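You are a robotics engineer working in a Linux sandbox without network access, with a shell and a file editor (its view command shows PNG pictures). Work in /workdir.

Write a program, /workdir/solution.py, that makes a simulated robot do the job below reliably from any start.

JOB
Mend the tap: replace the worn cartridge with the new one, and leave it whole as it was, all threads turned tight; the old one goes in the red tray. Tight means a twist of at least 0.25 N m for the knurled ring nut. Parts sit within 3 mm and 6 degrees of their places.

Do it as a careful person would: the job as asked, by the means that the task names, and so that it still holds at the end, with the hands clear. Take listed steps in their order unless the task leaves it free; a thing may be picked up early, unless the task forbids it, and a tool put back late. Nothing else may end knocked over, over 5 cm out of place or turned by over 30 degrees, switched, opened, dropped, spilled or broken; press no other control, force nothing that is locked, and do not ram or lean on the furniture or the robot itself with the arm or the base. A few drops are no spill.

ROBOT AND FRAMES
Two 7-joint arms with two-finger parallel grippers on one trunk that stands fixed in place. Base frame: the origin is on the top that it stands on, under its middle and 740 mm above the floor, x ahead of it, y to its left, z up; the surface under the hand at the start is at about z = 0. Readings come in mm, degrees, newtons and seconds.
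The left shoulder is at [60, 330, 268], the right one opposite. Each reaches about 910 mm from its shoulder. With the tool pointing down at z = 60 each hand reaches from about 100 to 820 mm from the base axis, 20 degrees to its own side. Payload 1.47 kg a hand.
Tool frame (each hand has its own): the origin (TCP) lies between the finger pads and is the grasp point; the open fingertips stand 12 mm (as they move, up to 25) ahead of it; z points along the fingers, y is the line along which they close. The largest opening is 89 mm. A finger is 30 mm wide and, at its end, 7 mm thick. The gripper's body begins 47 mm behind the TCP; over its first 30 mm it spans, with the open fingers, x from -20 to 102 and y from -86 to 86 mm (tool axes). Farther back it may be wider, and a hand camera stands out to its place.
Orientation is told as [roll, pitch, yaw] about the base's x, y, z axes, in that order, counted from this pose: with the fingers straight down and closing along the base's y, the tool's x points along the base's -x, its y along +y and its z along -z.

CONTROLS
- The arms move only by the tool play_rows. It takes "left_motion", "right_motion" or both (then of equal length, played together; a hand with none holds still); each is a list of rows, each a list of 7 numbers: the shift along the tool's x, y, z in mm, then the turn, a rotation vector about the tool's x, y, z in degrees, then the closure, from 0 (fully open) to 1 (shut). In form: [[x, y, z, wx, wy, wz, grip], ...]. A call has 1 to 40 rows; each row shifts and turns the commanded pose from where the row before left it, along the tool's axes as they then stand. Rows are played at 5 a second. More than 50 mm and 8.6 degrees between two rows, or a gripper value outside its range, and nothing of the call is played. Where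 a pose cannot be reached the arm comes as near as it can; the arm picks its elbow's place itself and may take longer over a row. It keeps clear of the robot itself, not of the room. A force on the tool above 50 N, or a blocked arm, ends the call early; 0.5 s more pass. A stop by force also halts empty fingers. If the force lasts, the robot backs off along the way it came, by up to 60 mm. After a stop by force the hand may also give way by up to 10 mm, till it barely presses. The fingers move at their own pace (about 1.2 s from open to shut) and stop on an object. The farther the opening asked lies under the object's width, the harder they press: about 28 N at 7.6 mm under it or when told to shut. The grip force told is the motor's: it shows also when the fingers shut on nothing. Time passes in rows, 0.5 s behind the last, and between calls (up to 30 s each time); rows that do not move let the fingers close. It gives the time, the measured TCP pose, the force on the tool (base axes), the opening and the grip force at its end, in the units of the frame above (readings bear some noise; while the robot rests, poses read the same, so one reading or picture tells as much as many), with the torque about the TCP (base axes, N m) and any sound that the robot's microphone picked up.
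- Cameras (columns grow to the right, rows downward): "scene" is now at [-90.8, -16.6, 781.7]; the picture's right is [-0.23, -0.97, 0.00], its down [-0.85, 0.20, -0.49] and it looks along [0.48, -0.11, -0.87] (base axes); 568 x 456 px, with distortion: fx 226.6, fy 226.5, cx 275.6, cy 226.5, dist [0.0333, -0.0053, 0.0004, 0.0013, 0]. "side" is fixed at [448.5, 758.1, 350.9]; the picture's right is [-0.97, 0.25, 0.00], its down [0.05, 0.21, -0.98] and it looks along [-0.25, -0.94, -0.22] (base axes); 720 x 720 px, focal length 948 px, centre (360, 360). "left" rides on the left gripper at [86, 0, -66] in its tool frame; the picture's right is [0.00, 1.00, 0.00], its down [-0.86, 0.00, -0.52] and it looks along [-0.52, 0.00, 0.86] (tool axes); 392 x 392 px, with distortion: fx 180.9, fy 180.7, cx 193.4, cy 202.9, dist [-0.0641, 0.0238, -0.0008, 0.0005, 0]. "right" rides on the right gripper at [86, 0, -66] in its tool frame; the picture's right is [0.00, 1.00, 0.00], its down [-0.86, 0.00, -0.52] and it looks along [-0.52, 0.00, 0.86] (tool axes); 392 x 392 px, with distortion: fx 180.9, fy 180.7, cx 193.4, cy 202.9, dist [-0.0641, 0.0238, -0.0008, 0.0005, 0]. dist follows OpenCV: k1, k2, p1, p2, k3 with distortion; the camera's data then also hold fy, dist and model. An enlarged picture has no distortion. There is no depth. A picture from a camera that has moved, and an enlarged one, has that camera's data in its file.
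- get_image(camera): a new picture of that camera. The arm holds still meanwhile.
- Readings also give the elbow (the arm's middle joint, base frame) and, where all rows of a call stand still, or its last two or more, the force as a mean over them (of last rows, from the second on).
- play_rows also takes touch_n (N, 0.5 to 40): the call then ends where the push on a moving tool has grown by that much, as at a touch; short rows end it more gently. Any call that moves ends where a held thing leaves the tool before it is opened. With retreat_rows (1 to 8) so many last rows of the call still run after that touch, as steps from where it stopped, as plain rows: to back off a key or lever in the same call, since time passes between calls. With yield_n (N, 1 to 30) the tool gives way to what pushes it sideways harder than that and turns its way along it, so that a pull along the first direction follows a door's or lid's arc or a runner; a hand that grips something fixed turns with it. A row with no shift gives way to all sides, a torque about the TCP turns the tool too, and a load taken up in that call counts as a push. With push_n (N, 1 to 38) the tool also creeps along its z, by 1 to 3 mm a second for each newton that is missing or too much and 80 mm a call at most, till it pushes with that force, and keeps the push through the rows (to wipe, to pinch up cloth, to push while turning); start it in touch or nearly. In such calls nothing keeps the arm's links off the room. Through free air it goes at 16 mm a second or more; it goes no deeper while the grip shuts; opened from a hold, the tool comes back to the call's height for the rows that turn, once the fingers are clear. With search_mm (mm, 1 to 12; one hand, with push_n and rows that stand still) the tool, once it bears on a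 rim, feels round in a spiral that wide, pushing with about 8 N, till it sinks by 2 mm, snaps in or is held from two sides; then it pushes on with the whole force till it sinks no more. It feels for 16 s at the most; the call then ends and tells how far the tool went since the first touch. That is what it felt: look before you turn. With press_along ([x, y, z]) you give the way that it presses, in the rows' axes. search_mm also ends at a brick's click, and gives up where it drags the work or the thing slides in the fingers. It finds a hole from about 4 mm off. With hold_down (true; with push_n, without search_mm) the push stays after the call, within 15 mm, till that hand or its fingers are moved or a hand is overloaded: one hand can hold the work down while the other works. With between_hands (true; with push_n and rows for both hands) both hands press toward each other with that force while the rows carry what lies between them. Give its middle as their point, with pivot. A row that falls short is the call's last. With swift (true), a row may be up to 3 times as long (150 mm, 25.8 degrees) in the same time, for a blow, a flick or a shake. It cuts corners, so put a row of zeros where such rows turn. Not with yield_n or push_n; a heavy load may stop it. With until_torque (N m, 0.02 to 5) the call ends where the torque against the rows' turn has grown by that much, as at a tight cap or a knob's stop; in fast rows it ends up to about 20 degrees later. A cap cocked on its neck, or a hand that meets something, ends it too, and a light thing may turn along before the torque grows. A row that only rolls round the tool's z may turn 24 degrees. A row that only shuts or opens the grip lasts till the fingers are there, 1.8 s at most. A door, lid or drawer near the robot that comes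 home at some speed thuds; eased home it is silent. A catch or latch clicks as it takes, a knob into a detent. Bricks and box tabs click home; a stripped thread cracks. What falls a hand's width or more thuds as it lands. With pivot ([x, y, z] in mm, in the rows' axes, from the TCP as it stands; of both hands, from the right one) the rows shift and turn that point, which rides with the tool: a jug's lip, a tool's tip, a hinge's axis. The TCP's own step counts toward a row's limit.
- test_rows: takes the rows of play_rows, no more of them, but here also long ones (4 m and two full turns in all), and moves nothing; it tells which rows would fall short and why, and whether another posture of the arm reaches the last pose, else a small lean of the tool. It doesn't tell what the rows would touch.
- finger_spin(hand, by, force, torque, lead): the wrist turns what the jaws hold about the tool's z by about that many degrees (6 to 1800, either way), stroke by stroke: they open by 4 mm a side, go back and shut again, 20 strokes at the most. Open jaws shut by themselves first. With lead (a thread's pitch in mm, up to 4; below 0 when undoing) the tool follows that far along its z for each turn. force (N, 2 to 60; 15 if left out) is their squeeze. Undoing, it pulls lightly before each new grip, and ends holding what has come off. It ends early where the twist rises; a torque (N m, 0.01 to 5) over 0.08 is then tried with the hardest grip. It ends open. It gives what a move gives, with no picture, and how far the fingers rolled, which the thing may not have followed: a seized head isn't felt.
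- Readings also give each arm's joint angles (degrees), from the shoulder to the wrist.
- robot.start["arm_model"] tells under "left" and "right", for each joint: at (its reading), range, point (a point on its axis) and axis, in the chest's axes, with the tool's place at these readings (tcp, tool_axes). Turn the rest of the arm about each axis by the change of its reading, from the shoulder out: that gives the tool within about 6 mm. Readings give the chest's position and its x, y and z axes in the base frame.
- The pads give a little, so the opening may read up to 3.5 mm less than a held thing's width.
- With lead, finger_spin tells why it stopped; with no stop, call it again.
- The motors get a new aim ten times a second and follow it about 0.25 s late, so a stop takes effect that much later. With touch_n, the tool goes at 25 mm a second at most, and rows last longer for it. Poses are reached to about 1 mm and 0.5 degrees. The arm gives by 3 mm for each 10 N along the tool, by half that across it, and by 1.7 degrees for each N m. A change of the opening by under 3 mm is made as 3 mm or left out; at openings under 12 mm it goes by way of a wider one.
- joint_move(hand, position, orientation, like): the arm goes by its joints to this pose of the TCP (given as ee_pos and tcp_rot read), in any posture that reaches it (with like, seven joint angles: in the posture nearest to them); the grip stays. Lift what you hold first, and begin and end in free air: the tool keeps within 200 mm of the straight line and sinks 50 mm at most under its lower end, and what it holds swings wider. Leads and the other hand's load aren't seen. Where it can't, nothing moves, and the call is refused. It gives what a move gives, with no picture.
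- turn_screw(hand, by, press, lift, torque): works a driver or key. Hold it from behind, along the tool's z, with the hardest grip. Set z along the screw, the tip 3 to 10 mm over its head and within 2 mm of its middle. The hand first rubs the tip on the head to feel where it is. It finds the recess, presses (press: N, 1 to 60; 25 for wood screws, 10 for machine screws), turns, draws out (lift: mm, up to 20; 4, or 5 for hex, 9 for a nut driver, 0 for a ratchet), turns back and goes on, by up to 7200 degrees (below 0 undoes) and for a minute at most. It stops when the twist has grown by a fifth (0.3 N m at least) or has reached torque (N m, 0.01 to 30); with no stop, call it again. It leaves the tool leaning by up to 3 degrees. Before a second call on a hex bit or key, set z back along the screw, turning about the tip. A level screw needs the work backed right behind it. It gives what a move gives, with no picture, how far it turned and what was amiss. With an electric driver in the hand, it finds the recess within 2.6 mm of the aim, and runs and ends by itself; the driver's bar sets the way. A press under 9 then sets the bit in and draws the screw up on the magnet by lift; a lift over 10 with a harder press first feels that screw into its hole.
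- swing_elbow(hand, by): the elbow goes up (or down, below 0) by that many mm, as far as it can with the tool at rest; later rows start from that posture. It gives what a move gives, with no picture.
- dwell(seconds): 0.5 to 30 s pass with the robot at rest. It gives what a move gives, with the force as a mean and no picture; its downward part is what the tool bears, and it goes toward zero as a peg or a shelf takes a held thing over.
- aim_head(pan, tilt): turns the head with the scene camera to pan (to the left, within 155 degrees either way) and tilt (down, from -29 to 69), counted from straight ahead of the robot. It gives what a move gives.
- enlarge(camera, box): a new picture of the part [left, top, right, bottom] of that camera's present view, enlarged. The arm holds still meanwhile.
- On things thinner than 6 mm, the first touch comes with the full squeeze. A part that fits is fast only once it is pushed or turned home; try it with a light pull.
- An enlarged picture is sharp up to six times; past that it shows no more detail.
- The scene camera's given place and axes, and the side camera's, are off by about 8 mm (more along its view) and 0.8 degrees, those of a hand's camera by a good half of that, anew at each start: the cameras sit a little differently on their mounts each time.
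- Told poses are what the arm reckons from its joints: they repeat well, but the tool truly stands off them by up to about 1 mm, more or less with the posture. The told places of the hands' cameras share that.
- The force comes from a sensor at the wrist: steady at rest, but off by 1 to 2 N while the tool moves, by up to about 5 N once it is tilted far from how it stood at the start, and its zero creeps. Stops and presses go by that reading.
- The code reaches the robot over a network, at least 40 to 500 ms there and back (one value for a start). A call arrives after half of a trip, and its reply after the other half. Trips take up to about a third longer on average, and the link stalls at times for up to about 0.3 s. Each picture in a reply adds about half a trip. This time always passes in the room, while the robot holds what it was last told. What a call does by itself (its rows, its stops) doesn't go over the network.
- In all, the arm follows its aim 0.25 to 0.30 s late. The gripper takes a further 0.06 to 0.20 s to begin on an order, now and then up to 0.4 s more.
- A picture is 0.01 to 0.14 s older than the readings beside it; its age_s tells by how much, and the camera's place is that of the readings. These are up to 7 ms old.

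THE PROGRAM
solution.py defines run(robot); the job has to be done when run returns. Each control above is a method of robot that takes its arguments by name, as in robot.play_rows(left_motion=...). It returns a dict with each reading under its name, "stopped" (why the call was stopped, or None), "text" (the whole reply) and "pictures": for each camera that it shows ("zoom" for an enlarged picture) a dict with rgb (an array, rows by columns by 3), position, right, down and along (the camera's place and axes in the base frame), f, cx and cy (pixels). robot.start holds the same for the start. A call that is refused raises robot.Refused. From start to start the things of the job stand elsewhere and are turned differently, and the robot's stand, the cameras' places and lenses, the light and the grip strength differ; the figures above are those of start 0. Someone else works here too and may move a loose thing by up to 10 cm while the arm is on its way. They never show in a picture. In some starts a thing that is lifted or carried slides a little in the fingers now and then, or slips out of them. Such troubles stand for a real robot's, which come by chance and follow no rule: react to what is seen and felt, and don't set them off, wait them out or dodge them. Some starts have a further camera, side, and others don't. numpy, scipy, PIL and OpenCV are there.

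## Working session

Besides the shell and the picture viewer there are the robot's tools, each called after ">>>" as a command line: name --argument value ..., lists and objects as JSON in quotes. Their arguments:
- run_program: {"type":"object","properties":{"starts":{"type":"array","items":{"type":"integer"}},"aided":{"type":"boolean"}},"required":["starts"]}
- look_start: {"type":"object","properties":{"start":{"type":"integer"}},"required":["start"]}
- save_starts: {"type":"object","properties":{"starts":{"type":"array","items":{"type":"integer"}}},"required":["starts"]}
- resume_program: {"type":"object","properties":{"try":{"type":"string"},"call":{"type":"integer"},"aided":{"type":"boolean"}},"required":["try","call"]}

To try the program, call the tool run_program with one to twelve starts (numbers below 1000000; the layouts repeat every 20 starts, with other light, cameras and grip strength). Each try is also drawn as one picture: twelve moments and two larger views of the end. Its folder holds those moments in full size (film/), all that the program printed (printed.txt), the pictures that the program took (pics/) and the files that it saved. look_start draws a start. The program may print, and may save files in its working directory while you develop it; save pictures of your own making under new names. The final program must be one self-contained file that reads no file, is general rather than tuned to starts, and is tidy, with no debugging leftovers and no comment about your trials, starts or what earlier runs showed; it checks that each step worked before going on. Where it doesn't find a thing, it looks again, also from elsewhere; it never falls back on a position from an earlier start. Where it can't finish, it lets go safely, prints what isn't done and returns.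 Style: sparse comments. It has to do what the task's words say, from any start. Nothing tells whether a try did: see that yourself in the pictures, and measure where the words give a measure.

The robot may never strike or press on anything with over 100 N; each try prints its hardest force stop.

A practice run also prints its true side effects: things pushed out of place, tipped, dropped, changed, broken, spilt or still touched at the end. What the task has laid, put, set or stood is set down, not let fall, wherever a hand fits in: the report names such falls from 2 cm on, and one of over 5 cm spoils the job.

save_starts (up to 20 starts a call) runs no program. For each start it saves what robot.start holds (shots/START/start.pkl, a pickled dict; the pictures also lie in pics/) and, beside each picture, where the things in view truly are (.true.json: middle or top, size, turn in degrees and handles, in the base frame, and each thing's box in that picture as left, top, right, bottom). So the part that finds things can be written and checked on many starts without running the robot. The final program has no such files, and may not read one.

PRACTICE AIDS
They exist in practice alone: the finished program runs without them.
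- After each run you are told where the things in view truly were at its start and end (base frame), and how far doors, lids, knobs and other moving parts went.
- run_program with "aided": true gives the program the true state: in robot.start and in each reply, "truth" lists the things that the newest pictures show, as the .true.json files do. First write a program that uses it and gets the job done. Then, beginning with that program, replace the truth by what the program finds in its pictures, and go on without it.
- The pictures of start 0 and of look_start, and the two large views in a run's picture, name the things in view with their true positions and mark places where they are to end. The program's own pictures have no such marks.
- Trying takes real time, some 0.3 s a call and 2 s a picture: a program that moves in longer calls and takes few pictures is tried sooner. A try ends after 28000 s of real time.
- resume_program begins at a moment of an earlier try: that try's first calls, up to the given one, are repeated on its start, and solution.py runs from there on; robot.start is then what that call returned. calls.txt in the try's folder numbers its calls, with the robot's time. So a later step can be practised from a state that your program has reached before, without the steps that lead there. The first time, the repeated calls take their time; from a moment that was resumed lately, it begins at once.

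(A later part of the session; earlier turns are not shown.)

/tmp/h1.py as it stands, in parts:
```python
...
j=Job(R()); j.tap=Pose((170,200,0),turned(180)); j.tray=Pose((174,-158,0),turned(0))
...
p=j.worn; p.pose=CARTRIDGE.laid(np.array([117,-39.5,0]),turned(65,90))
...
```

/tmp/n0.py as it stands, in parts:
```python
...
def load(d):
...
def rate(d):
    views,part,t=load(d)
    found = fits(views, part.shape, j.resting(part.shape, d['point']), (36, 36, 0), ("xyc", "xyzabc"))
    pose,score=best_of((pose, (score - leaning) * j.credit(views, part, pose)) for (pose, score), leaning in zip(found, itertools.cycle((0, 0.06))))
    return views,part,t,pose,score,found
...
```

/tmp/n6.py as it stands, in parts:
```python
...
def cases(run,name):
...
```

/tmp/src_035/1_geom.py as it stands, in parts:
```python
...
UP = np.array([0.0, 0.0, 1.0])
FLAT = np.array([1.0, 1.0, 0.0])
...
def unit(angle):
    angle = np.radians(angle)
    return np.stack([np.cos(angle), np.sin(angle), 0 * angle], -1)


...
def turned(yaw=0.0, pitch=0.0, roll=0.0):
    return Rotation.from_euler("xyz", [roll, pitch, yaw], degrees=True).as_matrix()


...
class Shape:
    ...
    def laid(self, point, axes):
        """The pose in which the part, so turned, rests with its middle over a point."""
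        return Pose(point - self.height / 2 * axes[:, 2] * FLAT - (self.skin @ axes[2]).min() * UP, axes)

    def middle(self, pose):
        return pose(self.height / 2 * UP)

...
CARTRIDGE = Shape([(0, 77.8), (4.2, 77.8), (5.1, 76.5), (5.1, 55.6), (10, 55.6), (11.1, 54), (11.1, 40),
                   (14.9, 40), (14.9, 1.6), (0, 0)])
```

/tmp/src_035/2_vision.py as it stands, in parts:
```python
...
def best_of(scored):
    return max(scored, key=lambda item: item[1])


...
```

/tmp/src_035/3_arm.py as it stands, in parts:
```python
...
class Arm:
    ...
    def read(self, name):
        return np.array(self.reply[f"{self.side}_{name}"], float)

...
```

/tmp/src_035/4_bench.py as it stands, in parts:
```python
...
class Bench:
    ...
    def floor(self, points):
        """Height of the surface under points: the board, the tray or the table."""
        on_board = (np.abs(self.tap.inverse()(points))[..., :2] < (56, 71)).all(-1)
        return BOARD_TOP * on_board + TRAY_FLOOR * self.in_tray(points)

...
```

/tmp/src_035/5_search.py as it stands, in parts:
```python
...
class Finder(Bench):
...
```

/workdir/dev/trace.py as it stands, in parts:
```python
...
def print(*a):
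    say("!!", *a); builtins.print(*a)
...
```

```bash
cd /workdir; sed -n 260,520p src/6_job.py; cat dev/trace.py; cat dev/drop.py; cat lg
```

```text
    def mount(self, part):
        arm, seat, lift = self.arm, self.seat(part), self.clear_of_tap(part)
        best = self.arm.easy_yaw(seat.origin) + STROKE / 2 if part is self.nut else seat.heading - arm.hold.heading
        choices = [best] if part is self.nut else yaws(best, 15 if part.facing is None else 360)
        options = [(self.placing(seat.origin, yaw), 5 * abs(wrap(yaw - best))) for yaw in choices]
        yaw = self.approach(options, lift, part)[3]
        self.inspect(part)
        if part.facing is not None:
            yaw += wrap(seat.heading - arm.hold.heading - yaw)
        goal = self.placing(seat.origin, yaw)
        if part is self.nut:
            goal = raised(goal, THREAD)
        arm.reach(raised(goal, lift - 5), within=0.4)
        zero, arm.sounds = arm.force, ""
        arm.move(goal, step=3, touch_n=3)
        arm.bear(goal[2], {self.nut: 5, self.new: 28}.get(part, 16), zero)
        if arm.position[2] > goal[2] + 6:
            arm.move(raised(goal, lift), step=7)
            raise Mishap("it does not go on")
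        arm.relax()
        if part is self.nut:
            self.tighten()
        self.release(part)
        part.pose = seat
        if part is not self.nut:
            self.press(part)
        arm.move(raised(arm.aim, 205 - arm.aim[2]), step=20)
        self.check_seat(part)

    def press(self, part):
        """Press a part home with the fingertips."""
        arm = self.arm
        goal = stance(self.tap((part.seat + part.shape.height + FINGERTIPS) * UP), arm.aim[3])
        arm.reach(raised(goal, 12))
        arm.jaws(part.tips)
        zero = arm.force
        arm.move(raised(goal, -4), step=2, touch_n=3)
        if "snap" not in arm.sounds:
            arm.bear(goal[2] - 4, 24 if part is self.new else 40, zero)
        proud = arm.position[2] - goal[2]
        arm.move(raised(arm.measured, 10), step=10)
        arm.jaws(part.opening)
        if proud > 2 or not (proud > -2 if part is self.new else "snap" in arm.sounds):
            raise Mishap("it is not home")

    def check_seat(self, part):
        seat = self.seat(part)
        if part is self.new:
            self.approach([(stance(self.tap(205 * UP), yaw), abs(wrap(yaw - seat.heading - 180))) for yaw in yaws()], 0, part)
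        view = self.arm.zoom(seat(0.6 * part.shape.height * UP), 45)
        pose = self.sight(part, seat, (3, 3, 0), "xy", view)
        if pose and part is self.new:
            pose = find_lug(view, pose)
        if not pose or span(pose.origin - seat.origin) > 2.5 or abs(wrap(pose.heading - seat.heading)) > 4.5:
            raise Mishap("it does not sit right")

    def free_hand(self):
        """Let go of what is still held, where it rests or else on the table, and raise the hand."""
        arm, part = self.arm, self.arm.held
        arm.aim = arm.measured
        arm.rest(8)
        if part and arm.width > 3 and not arm.move(raised(arm.aim, -8), step=2, touch_n=3):
            self.park(part)
        elif part:
            self.release(part)
        arm.move(raised(arm.aim, max(0, 205 - arm.aim[2])), step=20)

    def free_hands(self):
        for arm in (self.arm, self.other):
            if arm is self.arm or arm.held:
                self.use(arm)
                self.free_hand()
        for arm in (self.right, self.left):
            if arm.twisted:
                self.use(arm)
                point = np.array([190.0, 0.0, 300.0])
                if not self.travel(stance(point, arm.easy_yaw(point))):
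                    self.stow(arm)
                arm.untwist(point)
        self.stow(self.right)
        self.arm = self.left

    def meetings(self, part, hold):
        """Stances of both hands in which the other one takes a part so held from its top, best first."""
        pairs, side = [], self.other.sign
        for turn in range(0, 360, 180 if part is self.lever else 15):
            grip = Pose(part.grip * UP, turned(turn))
            taker = hold @ grip
            gap = min(Solid(BASE, *box).gap(taker(hull(part.opening))).min() for box in hand_boxes(part.width))
            for pitch in around(45, 15):
                take = stance(MEETING * [1, side, 1], 180 * side, pitch, 90 * side)
                giver = frame(take) @ taker.inverse()
                if gap > 3 and abs(giver.axes[2, 0]) < 0.82 and giver.tilt < 115:
                    roll, tilt, yaw = Rotation.from_matrix(giver.axes).as_euler("xyz", degrees=True)
                    easy = self.arm.easy_yaw(giver.origin)
                    cost = 10 * max(0, 15 - gap) + abs(pitch) + abs(tilt) + giver.tilt + 0.3 * abs(wrap(yaw - easy))
                    pairs.append((cost, stance(giver.origin, easy + wrap(yaw - easy), tilt, roll), take, grip))
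        return [pair[1:] for pair in sorted(pairs, key=lambda pair: pair[0])]

    def hand_over(self, part):
        """Pass a fallen part to the other hand, so that this one holds it from its top."""
        giver, taker = self.arm, self.other
        for give, take, grip in self.meetings(part, giver.hold)[:8]:
            if self.hand_room(backed(give, 40), part) > 20 and self.travel(give, [backed(give, 40)]):
                break
        else:
            raise NoRoom("it cannot be passed to the other hand")
        giver.reach(give)
        self.arm, taker.opening = taker, part.opening
        if not self.travel(backed(take, 90), [take]):
            raise NoRoom("the other hand cannot get at it")
        if not taker.move(take, step=10, touch_n=6):
            taker.reach(take)
            taker.jaws(0)
        if abs(taker.width - part.width) > 3:
            taker.jaws(part.opening)
            taker.move(backed(take, 90), step=15)
            raise Mishap("the other hand did not get it")
        taker.held, taker.hold, giver.held = part, grip.inverse(), None
        giver.jaws(giver.width + 20)
        giver.move(backed(give, 40), step=15)
        taker.move(backed(take, 90), step=15)
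        self.stow(giver)

    def is_handy(self, part):
        """Whether the part stands where the left hand can take it from above."""
        near = 200 < span(part.pose.origin - self.left.shoulder) < 650 or self.on_tap(part.pose.origin)
        return near and part.pose.tilt < 5 and max(self.hand_room(goal, part) for goal, _ in self.grips(part)) > 3

    def drags(self, part):
        """A shift that frees a part, and stances over it from which the shut fingertips can draw it so."""
        skin = part.pose(part.shape.skin)
        tops = part.pose(np.outer((15, 47) if part.shape is CARTRIDGE else 12, UP)) * FLAT + skin[:, 2].max() * UP
        shadow = skin * FLAT + (skin[:, 2].min() + 5) * UP
        shifts = np.vstack([length * unit(np.arange(0, 360, 20)) for length in (50, 25)])
        rooms = np.minimum([self.room(shadow + share * shifts[:, None], part) for share in (0.2, 0.5, 1)], 25)
        goals = [raised(backed(stance(top, yaw, pitch), FINGERTIPS), 4 + abs(pitch) / 5)
                 for top, yaw, pitch in itertools.product(tops, yaws(step=30), around(44, 22))]
        goals = [goal for goal in goals if self.in_reach(goal) and self.hand_room(goal, part) > 3]
        for shift in shifts[np.argsort(-rooms.sum(0) - 4 * rooms.min(0) - rooms[-1])[:12]]:
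            options = [(goal, abs(goal[4]) + 0.3 * abs(unit(goal[3] + 90) @ shift)) for goal in goals
                       if all(self.hand_room(goal + stance(share * shift, 0), part) > 3 for share in (0.5, 1))]
            if options:
                break
        return shift, options

    def drag(self, part):
        arm = self.arm
        arm.jaws(0)
        shift, options = self.drags(part)
        goal = self.approach(options, 60, part)
        if not arm.move(goal, step=5, touch_n=4):
            arm.move(raised(goal, -25), step=2.5, touch_n=4)
        arm.move(arm.aim + stance(shift, 0), step=4, push_n=7, press_along=list(TOOL @ -arm.hand.axes[2]))
        arm.aim = arm.measured
        arm.move(raised(arm.aim, 5))
        arm.move(backed(arm.aim, 60), step=15)
        part.pose = Pose(shift) @ part.pose

    def pick_up(self, part):
        self.grasp(part, self.awkward_grips)
        if self.arm.width < 4:
            raise Mishap("the hand missed it")
        self.arm.move(backed(self.arm.aim, 50), step=7)

    def retrieve(self, part):
        """Get a part out of an awkward place; if it lies flat on its side or its top, turn it upright."""
        for means, arm in itertools.product((self.pick_up, self.drag), (self.left, self.right)):
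            self.use(arm)
            with contextlib.suppress(NoRoom):
                means(part)
                break
        else:
            raise NoRoom("no hand can get at it")
        flat = min(abs(part.pose.tilt - 90), 180 - part.pose.tilt) < 12
        if arm.held and flat and self.meetings(part, arm.hold):
            self.hand_over(part)

    def recover(self, part):
        for _ in range(6):
            self.free_hands()
            self.search(part)
            if self.is_handy(part):
                return
            self.retrieve(part)
        raise Mishap("it does not stand")

    def transfer(self, part, finish):
        for attempt in range(8):
            try:
                if attempt or not part.pose:
                    self.recover(part)
                self.take(part)
                self.snags = []
                return finish(part)
            except Mishap as trouble:
                print(f"{part.name}: {trouble}")
                if isinstance(trouble, NoRoom) and part is self.worn and self.is_scrapped():
                    return self.free_hands()
        raise GiveUp(f"the {part.name} could not be handled")

    def is_scrapped(self):
        part = self.worn
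        return part.pose and part not in (self.left.held, self.right.held) and self.in_tray(part.pose(20 * UP))

    def check_scrap(self):
        part = self.worn
        self.overlook(part.pose.origin, part)
        self.find_tray()
        self.overlook(part.pose.origin, part)
        if not self.sight(part, part.pose, (10, 10, 0)):
            self.search(part)
        if not self.is_scrapped():
            part.pose = None
            self.transfer(part, self.scrap)

    def steps(self):
        return [("take the lever off", self.lever, self.park),
                ("take the dome off", self.dome, self.park),
                ("unscrew the ring nut", self.nut, self.park),
                ("put the worn cartridge in the tray", self.worn, self.scrap),
                ("fit the new cartridge", self.new, self.mount),
                ("tighten the ring nut", self.nut, self.mount),
                ("snap the dome on", self.dome, self.mount),
                ("snap the lever on", self.lever, self.mount)]

    def withdraw(self):
        """Leave both hands empty and high over the bench."""
        if self.left.held or self.right.held:
            with contextlib.suppress(*self.troubles):
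                self.free_hands()
        for self.arm in (self.left, self.right):
            arm = self.arm
            with contextlib.suppress(*self.troubles):
                arm.aim = arm.measured
                if arm.held:
                    arm.move(raised(arm.aim, -arm.aim[2]), step=5, touch_n=3)
                    self.release(arm.held)
                arm.move(raised(arm.aim, max(0, 300 - arm.aim[2])))


def run(robot):
    job = Job(robot)
    steps = job.steps()
    try:
        job.survey()
        while steps:
            job.transfer(*steps[0][1:])
            steps.pop(0)
        job.check_scrap()
    except job.troubles as trouble:
        undone = ", ".join(step[0] for step in steps) or "check that the worn cartridge is in the tray"
        print(f"Stopped: {trouble}. Not done: {undone}.")
    job.withdraw()


# ---- development tracing ----
import pickle, builtins, traceback, time, zlib
np.set_printoptions(precision=1, suppress=True, linewidth=200)
LOG, TRUTH, JOB, VERBOSE = [], {}, [], False
NAMES = {"lever": "mixer lever", "dome": "chrome dome", "ring nut": "knurled ring nut", "worn cartridge": "worn cartridge", "new cartridge": "new cartridge"}
def say(*a):
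    open("log.txt", "a").write(" ".join(map(str, a)) + "\n")
def print(*a):
    say("!!", *a); builtins.print(*a)
def true_pose(name):
    t = TRUTH.get(NAMES.get(name, name))
    if not t: return None
    off = {"lever": 33.5, "new cartridge": 1.5, "worn cartridge": 1.5}.get(name, 0)
    return Pose(np.array([*t["centre"][:2], t["foot_top_z"][0]]) - off * unit(t["yaw"] - 90), turned(t["yaw"] - 90))
def versus(name, pose):
    t = true_pose(name)
    if t is None or pose is None: return ""
    T = TRUTH[NAMES.get(name, name)]
    if T["tilt"] > 8: return f"TILTED {T['centre']} {T['tilt']} yaw {T['yaw']} z {T['foot_top_z']}"
    return f"err {pose.origin - t.origin}" + (f" {wrap(pose.heading - t.heading):.1f}deg" if name in ("lever", "new cartridge") else "") + (f" tilt {T['tilt']}" if T["tilt"] > 1 else "")
class Spy:
    def __init__(s, robot): s.robot, s.start, s.Refused, s.n = robot, robot.start, robot.Refused, 0; s.note(robot.start)
    def note(s, r):
        t = r.get("truth") or []
        if isinstance(t, dict): t = t.get("things", [])
        TRUTH.update({x["name"]: x for x in t})
    def __getattr__(s, name):
        def call(**kw):
            if HOOK: HOOK[0](s, name, kw)
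            r = getattr(s.robot, name)(**kw); s.n += 1
            if r.get("pictures"): s.note(r)
            extra = [l for l in r["text"].split("\n") if not l.startswith(("t:", "left_", "right_", "chest", "head", "every row", "left j", "right j"))]
            if VERBOSE and "right_elbow" in r and JOB and JOB[0].arm is JOB[0].right and name != "test_rows": say(f"   #{s.n} {name} R {r['right_ee_pos']} {r['right_tcp_rot']} elbow {r['right_elbow']} w {r['right_gripper_width']} F {r['right_contact_force']} Lq {r['left_joint angles']} Le {r['left_elbow']}")
            if STACK and STACK[-1] == "snug": TW.append(round(r["left_ft_torque"][2], 2))
            if name == "test_rows": extra = [l[:130] for l in extra]
            extra = [l for l in extra if not l.startswith(("stops so far", "hardest press")) and "joints allow" not in l and "asked" not in l and name != "swing_elbow" and name not in ("get_image", "enlarge")]
            if extra: say(f"   #{s.n} {name}", [e[:230] for e in extra])
            for p in (r.get("pictures") or {}).values():
                LOG.append({"tag": "/".join(STACK[-3:]), "n": s.n, "pic": p, "T": dict(TRUTH), "error": JOB[0].arm.error, "green": JOB[0].arm.green, "aim": JOB[0].arm.measured, "tap": JOB[0].tap and (JOB[0].tap.origin, JOB[0].tap.heading), "kind": name})
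            return r
        return call
STACK, HOOK, SCORES, TW = [], [], [], []
_fit = fit
def fit(*a, **k):
    r = _fit(*a, **k); SCORES.append(round(float(r[1]), 2)); return r
_fits = fits
def fits(*a, **k):
    r = _fits(*a, **k)
    if len(a[4]) > 1: SCORES.append([round(float(max(s for _, s in r[i::2])), 2) for i in (0, 1)])
    return r
def state():
    a = JOB[0].arm
    return f"#{a.robot.n} t={a.reply['t']:.0f} at {a.side[0]} {a.measured} F={a.force} w={a.width}"
def traced(cls, name, after=None, quiet=False):
    inner = getattr(cls, name)
    def outer(self, *a, **k):
        part = next((x for x in a if isinstance(x, Part)), None)
        STACK.append(name + (":" + part.name.split()[0] if part and len(STACK) < 2 else "")); t0 = time.time(); del SCORES[:]
        try:
            r = inner(self, *a, **k)
            if not quiet: say("  " * (len(STACK) - 1) + name, part.name if part else "", after(self, r, part, a) if after else state(), f"[{time.time() - t0:.0f}s]" if time.time() - t0 > 15 else "")
            return r
        except Exception as e:
            if not getattr(e, "told", 0): say("  " * (len(STACK) - 1) + name, "RAISED", repr(e), state(), SCORES); e.told = 1
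            raise
        finally: STACK.pop()
    setattr(cls, name, outer)
def flat_err(pose, name, shift=0):
    t = TRUTH.get(name)
    return None if not (pose and t) else (pose(np.array([shift, 0, 0])) - t["centre"])[:2]
traced(Bench, "lay_out", lambda s, r, p, a: f"views {len(a[0])} tap {s.tap and (s.tap.origin, round(s.tap.heading))} {flat_err(s.tap, 'chrome dome')} tray {s.tray and s.tray.origin} {flat_err(s.tray, 'red tray')} leaflet {s.leaflet and s.leaflet.pose.origin} new {s.new.pose and s.new.pose.origin} {flat_err(s.new.pose, 'new cartridge')}")
traced(Bench, "calibrate", lambda s, r, p, a: f"error {s.arm.error} tap {s.tap.origin} {s.tap.heading:.1f} {flat_err(s.tap, 'chrome dome')}")
traced(Bench, "sight", lambda s, r, p, a: f"{SCORES} {r and r.origin} {r and round(r.heading, 1)} {versus(p.name, r)}")
traced(Bench, "approach", lambda s, r, p, a: f"{r} strain {r[3] - s.arm.easy_yaw(r):.0f} room {s.hand_room(r, p):.0f} q {s.arm.read('joint angles')}")
traced(Bench, "stow", lambda s, r, p, a: f"{a[0].side} {a[0].measured} q {a[0].read('joint angles')} left {s.left.measured} q {s.left.read('joint angles')} right {s.right.measured} q {s.right.read('joint angles')} w {s.right.width}")
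traced(Arm, "untwist", lambda s, r, p, a: f"{s.side} {s.measured} q {s.read('joint angles')}")
traced(Arm, "bear", lambda s, r, p, a: f"to {a[0]:.1f} dF {s.force - a[2]} {state()}")
traced(Job, "inspect", lambda s, r, p, a: f"hold {s.arm.hold.origin} {s.arm.hold.heading:.1f} {versus(p.name, s.arm.hand @ s.arm.hold)}")
traced(Job, "find_lug", lambda s, r, p, a: versus(p.name, p.pose))
traced(Job, "find_tray", lambda s, r, p, a: f"moved {r:.0f} {flat_err(s.tray, 'red tray')}")
traced(Job, "snug", lambda s, r, p, a: f"{r} T {TW} {state()}")
traced(Finder, "identify", lambda s, r, p, a: f"at {a[0]} {SCORES} -> {r[1]:.2f} " + (f"{(p.shape.middle(r[0]), round(r[0].tilt), round(bearing(r[0].axes[:, 2])))} {versus(p.name, r[0])}" if r[1] > 0.33 else ""))
traced(Finder, "left_on_tap", lambda s, r, p, a: f"{r} {SCORES} {r and p.pose.origin} {TRUTH.get(NAMES[p.name])}")
traced(Finder, "search", lambda s, r, p, a: f"{TRUTH.get(NAMES[p.name])}")
for n in ("transfer", "drag", "retrieve", "hand_over", "free_hands", "check_scrap", "grasp", "regrip", "release", "press", "check_seat", "recover", "survey"): traced(Job, n)
for n in ("take", "park", "scrap", "mount"): traced(Job, n, quiet=True)
_init = Job.__init__
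def init(self, robot): JOB.append(self); _init(self, robot)
Job.__init__ = init
_run = run
def run(robot):
    try: _run(Spy(robot))
    except Exception: say("!!EXC", traceback.format_exc())
    finally: open("log.pkl", "wb").write(pickle.dumps(LOG))

# test: let a carried part go at a random moment, as a slip would
RNG, DROP = [], {"left": None, "count": 0}
def dropper(spy, name, kw):
    if name != "play_rows" or not JOB: return
    if not RNG: RNG.append(np.random.default_rng(zlib.crc32(np.round(spy.start["left_ee_pos"], 1).tobytes()) + SEED))
    job = JOB[0]; arm = job.left; rng = RNG[0]
    if "left_motion" not in kw or not arm.held or any(s.split(":")[0] in ("unscrew", "tighten", "regrip", "bear", "recover", "snug") for s in STACK) or arm.opening > 0 or "until_torque" in kw:
        return
    rows = kw["left_motion"]
    if DROP.get("step") is not STEP[0]:
        DROP["step"] = STEP[0]; DROP["left"] = rng.uniform(5, 380) if rng.random() < CHANCE else None
    if DROP["left"] is None or max(abs(r[5]) for r in rows) > 7.5 and max(np.linalg.norm(r[:3]) for r in rows) < 1: return
    for k, row in enumerate(rows):
        DROP["left"] -= np.linalg.norm(row[:3]) * (np.linalg.norm(row[:3]) > 1.9)
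        if DROP["left"] < 0:
            DROP["left"] = None; DROP["count"] += 1
            g = 1 - (arm.width + 9) / WIDEST
            r = spy.robot.play_rows(left_motion=rows[:k + 1] + [[0, 0, 0, 0, 0, 0, g], [0, 0, 0, 0, 0, 0, g], [0, 0, 0, 0, 0, 0, g], [0, 0, 0, 0, 0, 0, 1]], **{a: b for a, b in kw.items() if a != "left_motion"})
            spy.n += 1; arm.reply = {**arm.reply, **r}; arm.aim = arm.measured
            say("#### DROP", arm.held.name, "/".join(STACK), state())
            raise Mishap("the held thing left the tool")
HOOK.append(dropper)
STEP, SEED, CHANCE = [None], 1, 0.4
_transfer = Job.transfer
def transfer(self, *a):
    STEP[0] = object(); return _transfer(self, *a)
Job.transfer = transfer
#!/bin/sh
# lg run [from] [count]
grep -v "test_rows\|^  File\|^    [~^]\|play_rows R\|swing_elbow R" runs/$1/log.txt | cut -c1-${W:-210} | tail -n +${2:-13} | head -${3:-200}
```

```bash
cd /workdir; for f in /tmp/h2.py /tmp/n0.py /tmp/n2.py /tmp/n3.py /tmp/n6.py dev/ed.py; do echo "=== $f"; cat $f; done; ls runs | tail -40
```

```text
=== /tmp/h2.py
exec(open('/tmp/h1.py').read().split("L=pickle")[0])
def setup(run):
    L=pickle.load(open(f'/workdir/runs/{run}/log.pkl','rb')); T=L[-1]['T']
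    j.tap=Pose(L[-1]['tap'][0],turned(L[-1]['tap'][1])); t=T['red tray']; j.tray=Pose(np.array(t['centre'])*FLAT,turned(t['yaw']))
    import re
    txt=open(f'/workdir/runs/{run}/log.txt').read()
    lf=np.array(re.findall(r'leaflet \[(.*?)\]',txt)[-1].split(),float); j.leaflet=Solid(Pose(lf,turned(T['leaflet']['yaw']+90,27)),(0,-225,-100),(200,225,305))
    for p,n in zip(j.parts,('mixer lever','chrome dome','knurled ring nut','worn cartridge','new cartridge')):
        t=T.get(n); p.pose=None
        if t and t['tilt']<5:
            off={"mixer lever": 33.5, "new cartridge": 1.5, "worn cartridge": 1.5}.get(n, 0)
            p.pose=Pose(np.array([*t['centre'][:2],t['foot_top_z'][0]])-off*unit(t['yaw']-90),turned(t['yaw']-90))
    return L
def table(p,grips):
    for arm in (j.left,j.right):
        j.arm=arm; rows=[]
        for g,c in grips(p):
            st=g[3]-arm.easy_yaw(g); w=frame(g)(WRIST)-arm.shoulder
            if abs(st)<165: rows.append((round(j.hand_room(g,p),1),g,round(st),round(span(w)),round(bearing(w)),c))
        for r in sorted(rows,key=lambda r:-r[0])[:6]: print(arm.side,*r)
=== /tmp/n0.py
exec(open('/tmp/h1.py').read().split("L=pickle")[0])
import time
C=pickle.load(open('/tmp/cases.pkl','rb'))
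def load(d):
    views=[View(*v) for v in d['views']]
    j.tap=Pose(d['tap'][0],turned(d['tap'][1])); t=d['tray']
    j.tray=Pose(np.array(t['centre'])*FLAT,turned(t['yaw']+90)) if t else Pose((900,900,0))
    for p in j.parts: p.pose=None
    part=[p for p in j.parts if p.name==d['name']][0]
    t=min(d['truth'],key=lambda t:span(np.array(t['centre'])-d['point']),default=None)
    if not (t and span(np.array(t['centre'])-d['point'])<45 and t['centre'][2]<60): t=None
    return views,part,t
def draw(views,part,pose,size=300):
    ims=[]
    for v in views:
        im=v.picture['rgb'].copy()
        if pose is not None:
            for x,y in v.project(pose(part.shape.outline(pose.inverse()(v.eye))[0])): cv2.circle(im,(int(x),int(y)),1,(255,255,0),-1)
        ims.append(cv2.resize(im,(size,size),interpolation=cv2.INTER_AREA))
    return np.vstack(ims)
def rate(d):
    views,part,t=load(d)
    found = fits(views, part.shape, j.resting(part.shape, d['point']), (36, 36, 0), ("xyc", "xyzabc"))
    pose,score=best_of((pose, (score - leaning) * j.credit(views, part, pose)) for (pose, score), leaning in zip(found, itertools.cycle((0, 0.06))))
    return views,part,t,pose,score,found
HARD=[('028_start6',100),('028_start6',103),('028_start6',106),('028_start9',39),('025_start14',141),('028_start15',39)]
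=== /tmp/n2.py
import sys
exec(open('/tmp/n0.py').read())
old=pickle.load(open('/tmp/n3_full.pkl','rb')); keep=[r[1] for r in old if r[5] is not None or r[6]>0.28]
out=[]
for n,k in enumerate(keep):
    if n%2!=int(sys.argv[1]): continue
    d=C[k]; t0=time.time(); views,part,t=load(d)
    found = fits(views, part.shape, j.resting(part.shape, d['point']), (36, 36, 0), ("xyc", "xyzabc"))
    out.append((k,[(p.origin,p.axes,s) for p,s in found],time.time()-t0))
pickle.dump(out,open(f'/tmp/n2_{sys.argv[1]}.pkl','wb'))
=== /tmp/n3.py
exec(open('/tmp/n0.py').read())
R=sorted(pickle.load(open('/tmp/n2_0.pkl','rb'))+pickle.load(open('/tmp/n2_1.pkl','rb')),key=lambda r:r[0])
print('mean time',np.mean([r[2] for r in R]))
rows=[]
for k,F,_ in R:
    d=C[k]; views,part,t=load(d)
    for p in j.parts:
        o=dict(d['others']).get(p.name)
        if o and o['tilt']<5 and p is not part:
            off={"lever": 33.5, "new cartridge": 1.5, "worn cartridge": 1.5}.get(p.name, 0)
            p.pose=Pose(np.array([*o['centre'][:2],o['foot_top_z'][0]])-off*unit(o['yaw']-90),turned(o['yaw']-90))
    for v in views:
        v.colour=functools.lru_cache(None)(v.colour)
    c=[(Pose(o,a),s,(s-l)*j.credit(views,part,Pose(o,a))) for (o,a,s),l in zip(F,itertools.cycle((0,0.06)))]
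    pose,s,r=max(c,key=lambda x:x[2])
    ok=None
    if t:
        mid=pose((33.5,0,13.5)) if part is j.lever else part.shape.middle(pose)
        ok=span(mid-t['centre'])<6 and abs(pose.tilt-t['tilt'])<12
    rows.append((d['name'],k,d['run'][1:].replace('_start','/'),d['i'],t and t['tilt'],ok,round(r,2),round(s,2),round(pose.tilt),pose.origin,pose.axes))
pickle.dump(rows,open('/tmp/n3.pkl','wb'))
for name in sorted({r[0] for r in rows}):
    print('==',name)
    print(' true ok :',' '.join(f"{r[6]}/{r[4]}" for r in sorted((r for r in rows if r[0]==name and r[5]),key=lambda r:r[6])))
    print(' true bad:',' '.join(f"[{r[1]}]{r[6]}/{r[4]}->{r[8]}" for r in sorted((r for r in rows if r[0]==name and r[5] is not None and not r[5]),key=lambda r:-r[6])))
    f=sorted((r for r in rows if r[0]==name and r[5] is None),key=lambda r:-r[6])
    print(' false',len(f),':',' '.join(f"[{r[1]}]{r[6]}->{r[8]}" for r in f[:12]))
=== /tmp/n6.py
exec(open('/tmp/n0.py').read().replace("C=pickle.load(open('/tmp/cases.pkl','rb'))",""))
import re
NAMES = {"lever": "mixer lever", "dome": "chrome dome", "ring nut": "knurled ring nut", "worn cartridge": "worn cartridge", "new cartridge": "new cartridge"}
def cases(run,name):
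    txt=open(f'/workdir/runs/{run}/log.txt').read(); L=pickle.load(open(f'/workdir/runs/{run}/log.pkl','rb'))
    pts=[(m[0],np.array(m[1].split(),float),m[2]) for m in re.findall(r'identify (.*?) at \[(.*?)\](.*)',txt)]
    idx=[i for i,r in enumerate(L) if r['tag'].endswith('identify')]; pairs=[]; k=0
    while k+1<len(idx):
        if idx[k+1]==idx[k]+1: pairs.append(idx[k]); k+=2
        else: k+=1
    end=L[-1]['T'][NAMES[name]]; out=[]
    for i,(n,point,rest) in zip(pairs[::-1],pts[::-1]):
        T=L[i+1]['T']
        if n==name and span(point-end['centre'])<50 and span(np.array(T[NAMES[name]]['centre'])-end['centre'])<5:
            out.append(dict(run=run,i=i,name=name,point=point,views=[(r['pic'],r['error'],r['green']) for r in L[i:i+2]],truth=[end],tap=L[i]['tap'],tray=T['red tray'],others=[(a,T[m]) for a,m in NAMES.items() if m in T and a!=name],rest=rest))
    return out[::-1],end
if __name__=='__main__':
    ims=[]; keep=[]
    for run,name in (('035_start6','lever'),('035_start13','lever'),('035_start15','ring nut'),('035_start4','new cartridge'),('035_start10','ring nut')):
        cs,end=cases(run,name); print(run,end,len(cs))
        for d in cs[:3]: print('   ',d['i'],d['point'],d['rest'][:90])
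        keep+=cs[:3]
        if cs:
            d=min(cs[:3],key=lambda d:span(d['point']-end['centre'])); views,part,t,pose,score,found=rate(d); print('  offline',round(score,2),part.shape.middle(pose),round(pose.tilt),round(max(s for _,s in found),2)); ims.append(draw(views,part,best_of(found)[0],300))
    cv2.imwrite('/tmp/n1.png',np.hstack(ims)[...,::-1]); pickle.dump(keep,open('/tmp/hard.pkl','wb'))
=== dev/ed.py
def sub(f, a, b, n=1):
    f='/workdir/'+f; s=open(f).read(); assert s.count(a)>=1, (f,a); open(f,'w').write(s.replace(a,b,n))
def between(f, a, b, new):
    f='/workdir/'+f; s=open(f).read(); i=s.index(a); j=s.index(b,i); open(f,'w').write(s[:i]+new+s[j:])
G,V,A,B,S,J,T='src/1_geom.py','src/2_vision.py','src/3_arm.py','src/4_bench.py','src/5_search.py','src/6_job.py','dev/trace.py'
028_start14
028_start15
028_start2
028_start6
028_start8
028_start9
029_start60
029_start61
029_start62
029_start63
029_start64
029_start65
029_start66
029_start67
029_start68
029_start69
029_start70
029_start71
030_start10
030_start13
030_start14
030_start15
030_start6
030_start67
030_start8
030_start9
031_start13
032_start13
033_start13
034_start13
035_start0
035_start1
035_start10
035_start13
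035_start15
035_start3
035_start4
035_start5
035_start6
035_start7
```

```bash
cd /workdir; ./mk; cat /tmp/h1.py | head -12; time python3 /tmp/n3.py
```

```text
import glob,pickle
for f in sorted(glob.glob('/workdir/src/*.py')): exec(open(f).read())
np.set_printoptions(precision=1, suppress=True, linewidth=170)
class R:
    start=pickle.load(open('/workdir/shots/2/start.pkl','rb')); Refused=KeyError
j=Job(R()); j.tap=Pose((170,200,0),turned(180)); j.tray=Pose((174,-158,0),turned(0))
L=pickle.load(open('/workdir/runs/024_start2/log.pkl','rb')); T=L[-1]['T']
for k,v in T.items(): print(k,v.get('centre'),v.get('yaw'))
j.tray=Pose((174,-158,0),turned(T['red tray']['yaw']))
p=j.worn; p.pose=CARTRIDGE.laid(np.array([117,-39.5,0]),turned(65,90))
j.new.pose=Pose((202,-14,0))
for arm in (j.left,j.right):
mean time 9.008281104779117
== dome
 true ok : 0.57/90 0.59/90 0.59/90 0.63/0 0.63/0 0.64/0 0.65/0 0.65/0 0.65/0 0.65/0 0.66/180 0.66/0 0.67/180 0.67/0 0.68/0 0.68/0 0.69/0 0.69/0 0.69/180 0.72/0 0.72/180
 true bad: 
 false 17 : [361]0.73->180 [18]0.66->180 [64]0.65->180 [5]0.64->180 [253]0.39->90 [339]0.39->85 [35]0.37->94 [58]0.37->90 [254]0.37->83 [357]0.37->77 [257]0.31->90 [265]0.31->155
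== lever
 true ok : 0.51/90 0.54/90 0.54/90 0.56/64 0.56/90 0.57/90 0.58/90 0.59/90 0.59/0 0.6/0 0.6/90 0.61/90 0.62/180 0.64/0 0.64/180 0.64/90 0.65/90 0.65/90 0.66/180 0.66/0 0.66/5 0.67/0 0.68/0 0.69/0 0.7/0 0.71/0
 true bad: [73]0.34/90->180
 false 53 : [192]0.44->90 [169]0.43->60 [98]0.42->75 [177]0.42->109 [168]0.39->90 [313]0.39->90 [23]0.38->60 [50]0.38->60 [52]0.38->60 [120]0.38->51 [101]0.37->60 [173]0.37->90
== new cartridge
 true ok : 0.39/90 0.41/73 0.41/82 0.41/82 0.5/90 0.54/90 0.54/90 0.57/90 0.57/90 0.59/0 0.6/0 0.61/0 0.62/90 0.63/0 0.63/0 0.64/0 0.64/0 0.65/0
 true bad: 
 false 1 : [226]0.54->91
== ring nut
 true ok : 0.59/180 0.75/6 0.79/0 0.8/0 0.8/0 0.81/180 0.83/180 0.88/0 0.9/0 0.9/0 0.91/0 0.91/0 0.91/0 0.91/0 0.92/0 0.92/0 0.92/0 0.93/0
 true bad: 
 false 29 : [7]0.86->0 [238]0.84->0 [20]0.81->180 [6]0.78->180 [72]0.76->180 [71]0.74->180 [271]0.48->86 [143]0.42->86 [144]0.42->90 [66]0.38->90 [240]0.37->84 [67]0.35->106
== worn cartridge
 true ok : 0.35/71 0.36/71 0.37/71 0.45/90
 true bad: [362]0.21/71->110
 false 0 : 
real	0m12.120s
user	0m11.141s
sys	0m1.112s
```

```bash
cd /workdir; diff -rq src /tmp/src_035; ls -la /tmp/hard.pkl /tmp/cases.pkl /tmp/n2_*.pkl; pgrep -af python | head
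```

```text
-rw-r--r-- 1 agent agent 360389712 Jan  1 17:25 /tmp/cases.pkl
-rw-r--r-- 1 agent agent  13857609 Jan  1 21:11 /tmp/hard.pkl
-rw-r--r-- 1 agent agent    353414 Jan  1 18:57 /tmp/n2_0.pkl
-rw-r--r-- 1 agent agent    349459 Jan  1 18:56 /tmp/n2_1.pkl
```

```bash
cd /workdir; cat > /tmp/n7.py <<'E'
exec(open('/tmp/n0.py').read().replace("C=pickle.load(open('/tmp/cases.pkl','rb'))",""))
H=pickle.load(open('/tmp/hard.pkl','rb'))
def resting(self, shape, point):
        floors = set(self.floor(point + 30 * unit(np.arange(0, 360, 45))))
        if shape.handle:
            ways = [(-25 * unit(heading), turned(heading, 7 if roll % 180 else 0, roll))
                    for heading in range(0, 360, 10) for roll in (0, 60, 90, 120, 180, 240, 270, 300)]
        else:
            tilts = (55, 70, 87, 110) if shape is CARTRIDGE else (25, 55, 90, 125, 155)
            lying = [turned(heading, tilt) for heading in range(0, 360, 10) for tilt in tilts]
            ways = [(0, axes) for axes in (turned(), turned(0, 180), *lying)]
        return [shape.laid(point * FLAT + shift + floor * UP, axes) for floor in floors for shift, axes in ways]
Finder.resting=resting
out=[]
for k,d in enumerate(H):
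    t0=time.time(); views,part,t,pose,score,found=rate(d)
    mid=pose((33.5,0,13.5)) if part is j.lever else part.shape.middle(pose)
    b=best_of(found)
    print(k,d['run'],d['name'],d['point'],d['truth'][0]['centre'],d['truth'][0]['tilt'],'->',mid,round(pose.tilt),round(score,2),'raw',round(b[1],2),round(b[0].tilt),round(time.time()-t0))
    out.append((k,[(p.origin,p.axes,s) for p,s in found],time.time()-t0))
pickle.dump(out,open('/tmp/n7.pkl','wb'))
E
time python3 /tmp/n7.py
```

```text
0 035_start6 lever [ 263.6 -211.2    3.9] [265.0, -240.0, 47.0] 139 -> [ 305.4 -196.2   24.6] 60 0.34 raw 0.45 60 11
1 035_start6 lever [ 229.3 -245.4    0. ] [265.0, -240.0, 47.0] 139 -> [ 264.1 -243.8   34.5] 22 0.36 raw 0.49 22 21
2 035_start6 lever [ 255.  -283.6    0. ] [265.0, -240.0, 47.0] 139 -> [ 250.8 -247.4   27.4] 169 0.26 raw 0.44 169 20
3 035_start13 lever [274.6 146.6  13.5] [288.0, 177.0, 26.0] 90 -> [286.6 176.   31.9] 90 0.39 raw 0.59 93 20
4 035_start13 lever [274.2 192.8   0.1] [288.0, 177.0, 26.0] 90 -> [287.3 176.7  26. ] 89 0.4 raw 0.59 89 21
5 035_start13 lever [319.9 201.8   0. ] [288.0, 177.0, 26.0] 90 -> [282.8 183.7  13.5] 0 0.28 raw 0.56 89 10
6 035_start15 ring nut [177.2 -69.7   0. ] [170.0, -89.0, 24.0] 122 -> [171.  -89.3  23. ] 120 0.64 raw 0.82 120 5
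7 035_start15 ring nut [ 182.4 -123.4    4. ] [170.0, -89.0, 24.0] 122 -> [171.  -88.5  23. ] 122 0.58 raw 0.76 122 9
8 035_start15 ring nut [ 139.6 -112.2    3. ] [170.0, -89.0, 24.0] 122 -> [170.8 -88.9  23.8] 122 0.58 raw 0.74 122 8
9 035_start4 new cartridge [ 382.8 -128.2    4. ] [393.0, -156.0, 18.0] 90 -> [ 393.2 -154.8   20.8] 87 0.43 raw 0.5 90 4
10 035_start4 new cartridge [ 411.4 -166.3    4. ] [393.0, -156.0, 18.0] 90 -> [ 393.1 -155.1   20.8] 87 0.46 raw 0.69 0 4
11 035_start4 new cartridge [ 374.1 -195.5    4. ] [393.0, -156.0, 18.0] 90 -> [ 392.6 -156.4   30.8] 70 0.2 raw 0.63 0 7
12 035_start10 ring nut [69.4 23.2  0. ] [96.0, 12.0, 23.0] 90 -> [96.4 13.5 22.2] 90 0.45 raw 0.66 90 4
13 035_start10 ring nut [96.5 -2.4  0. ] [96.0, 12.0, 23.0] 90 -> [99.6 13.2 26.2] 90 0.45 raw 0.68 91 9
14 035_start10 ring nut [92.3 14.5  0.4] [96.0, 12.0, 23.0] 90 -> [96.6 13.3 22.2] 90 0.57 raw 0.78 89 9
real	2m42.277s
user	2m23.718s
sys	0m28.584s
```

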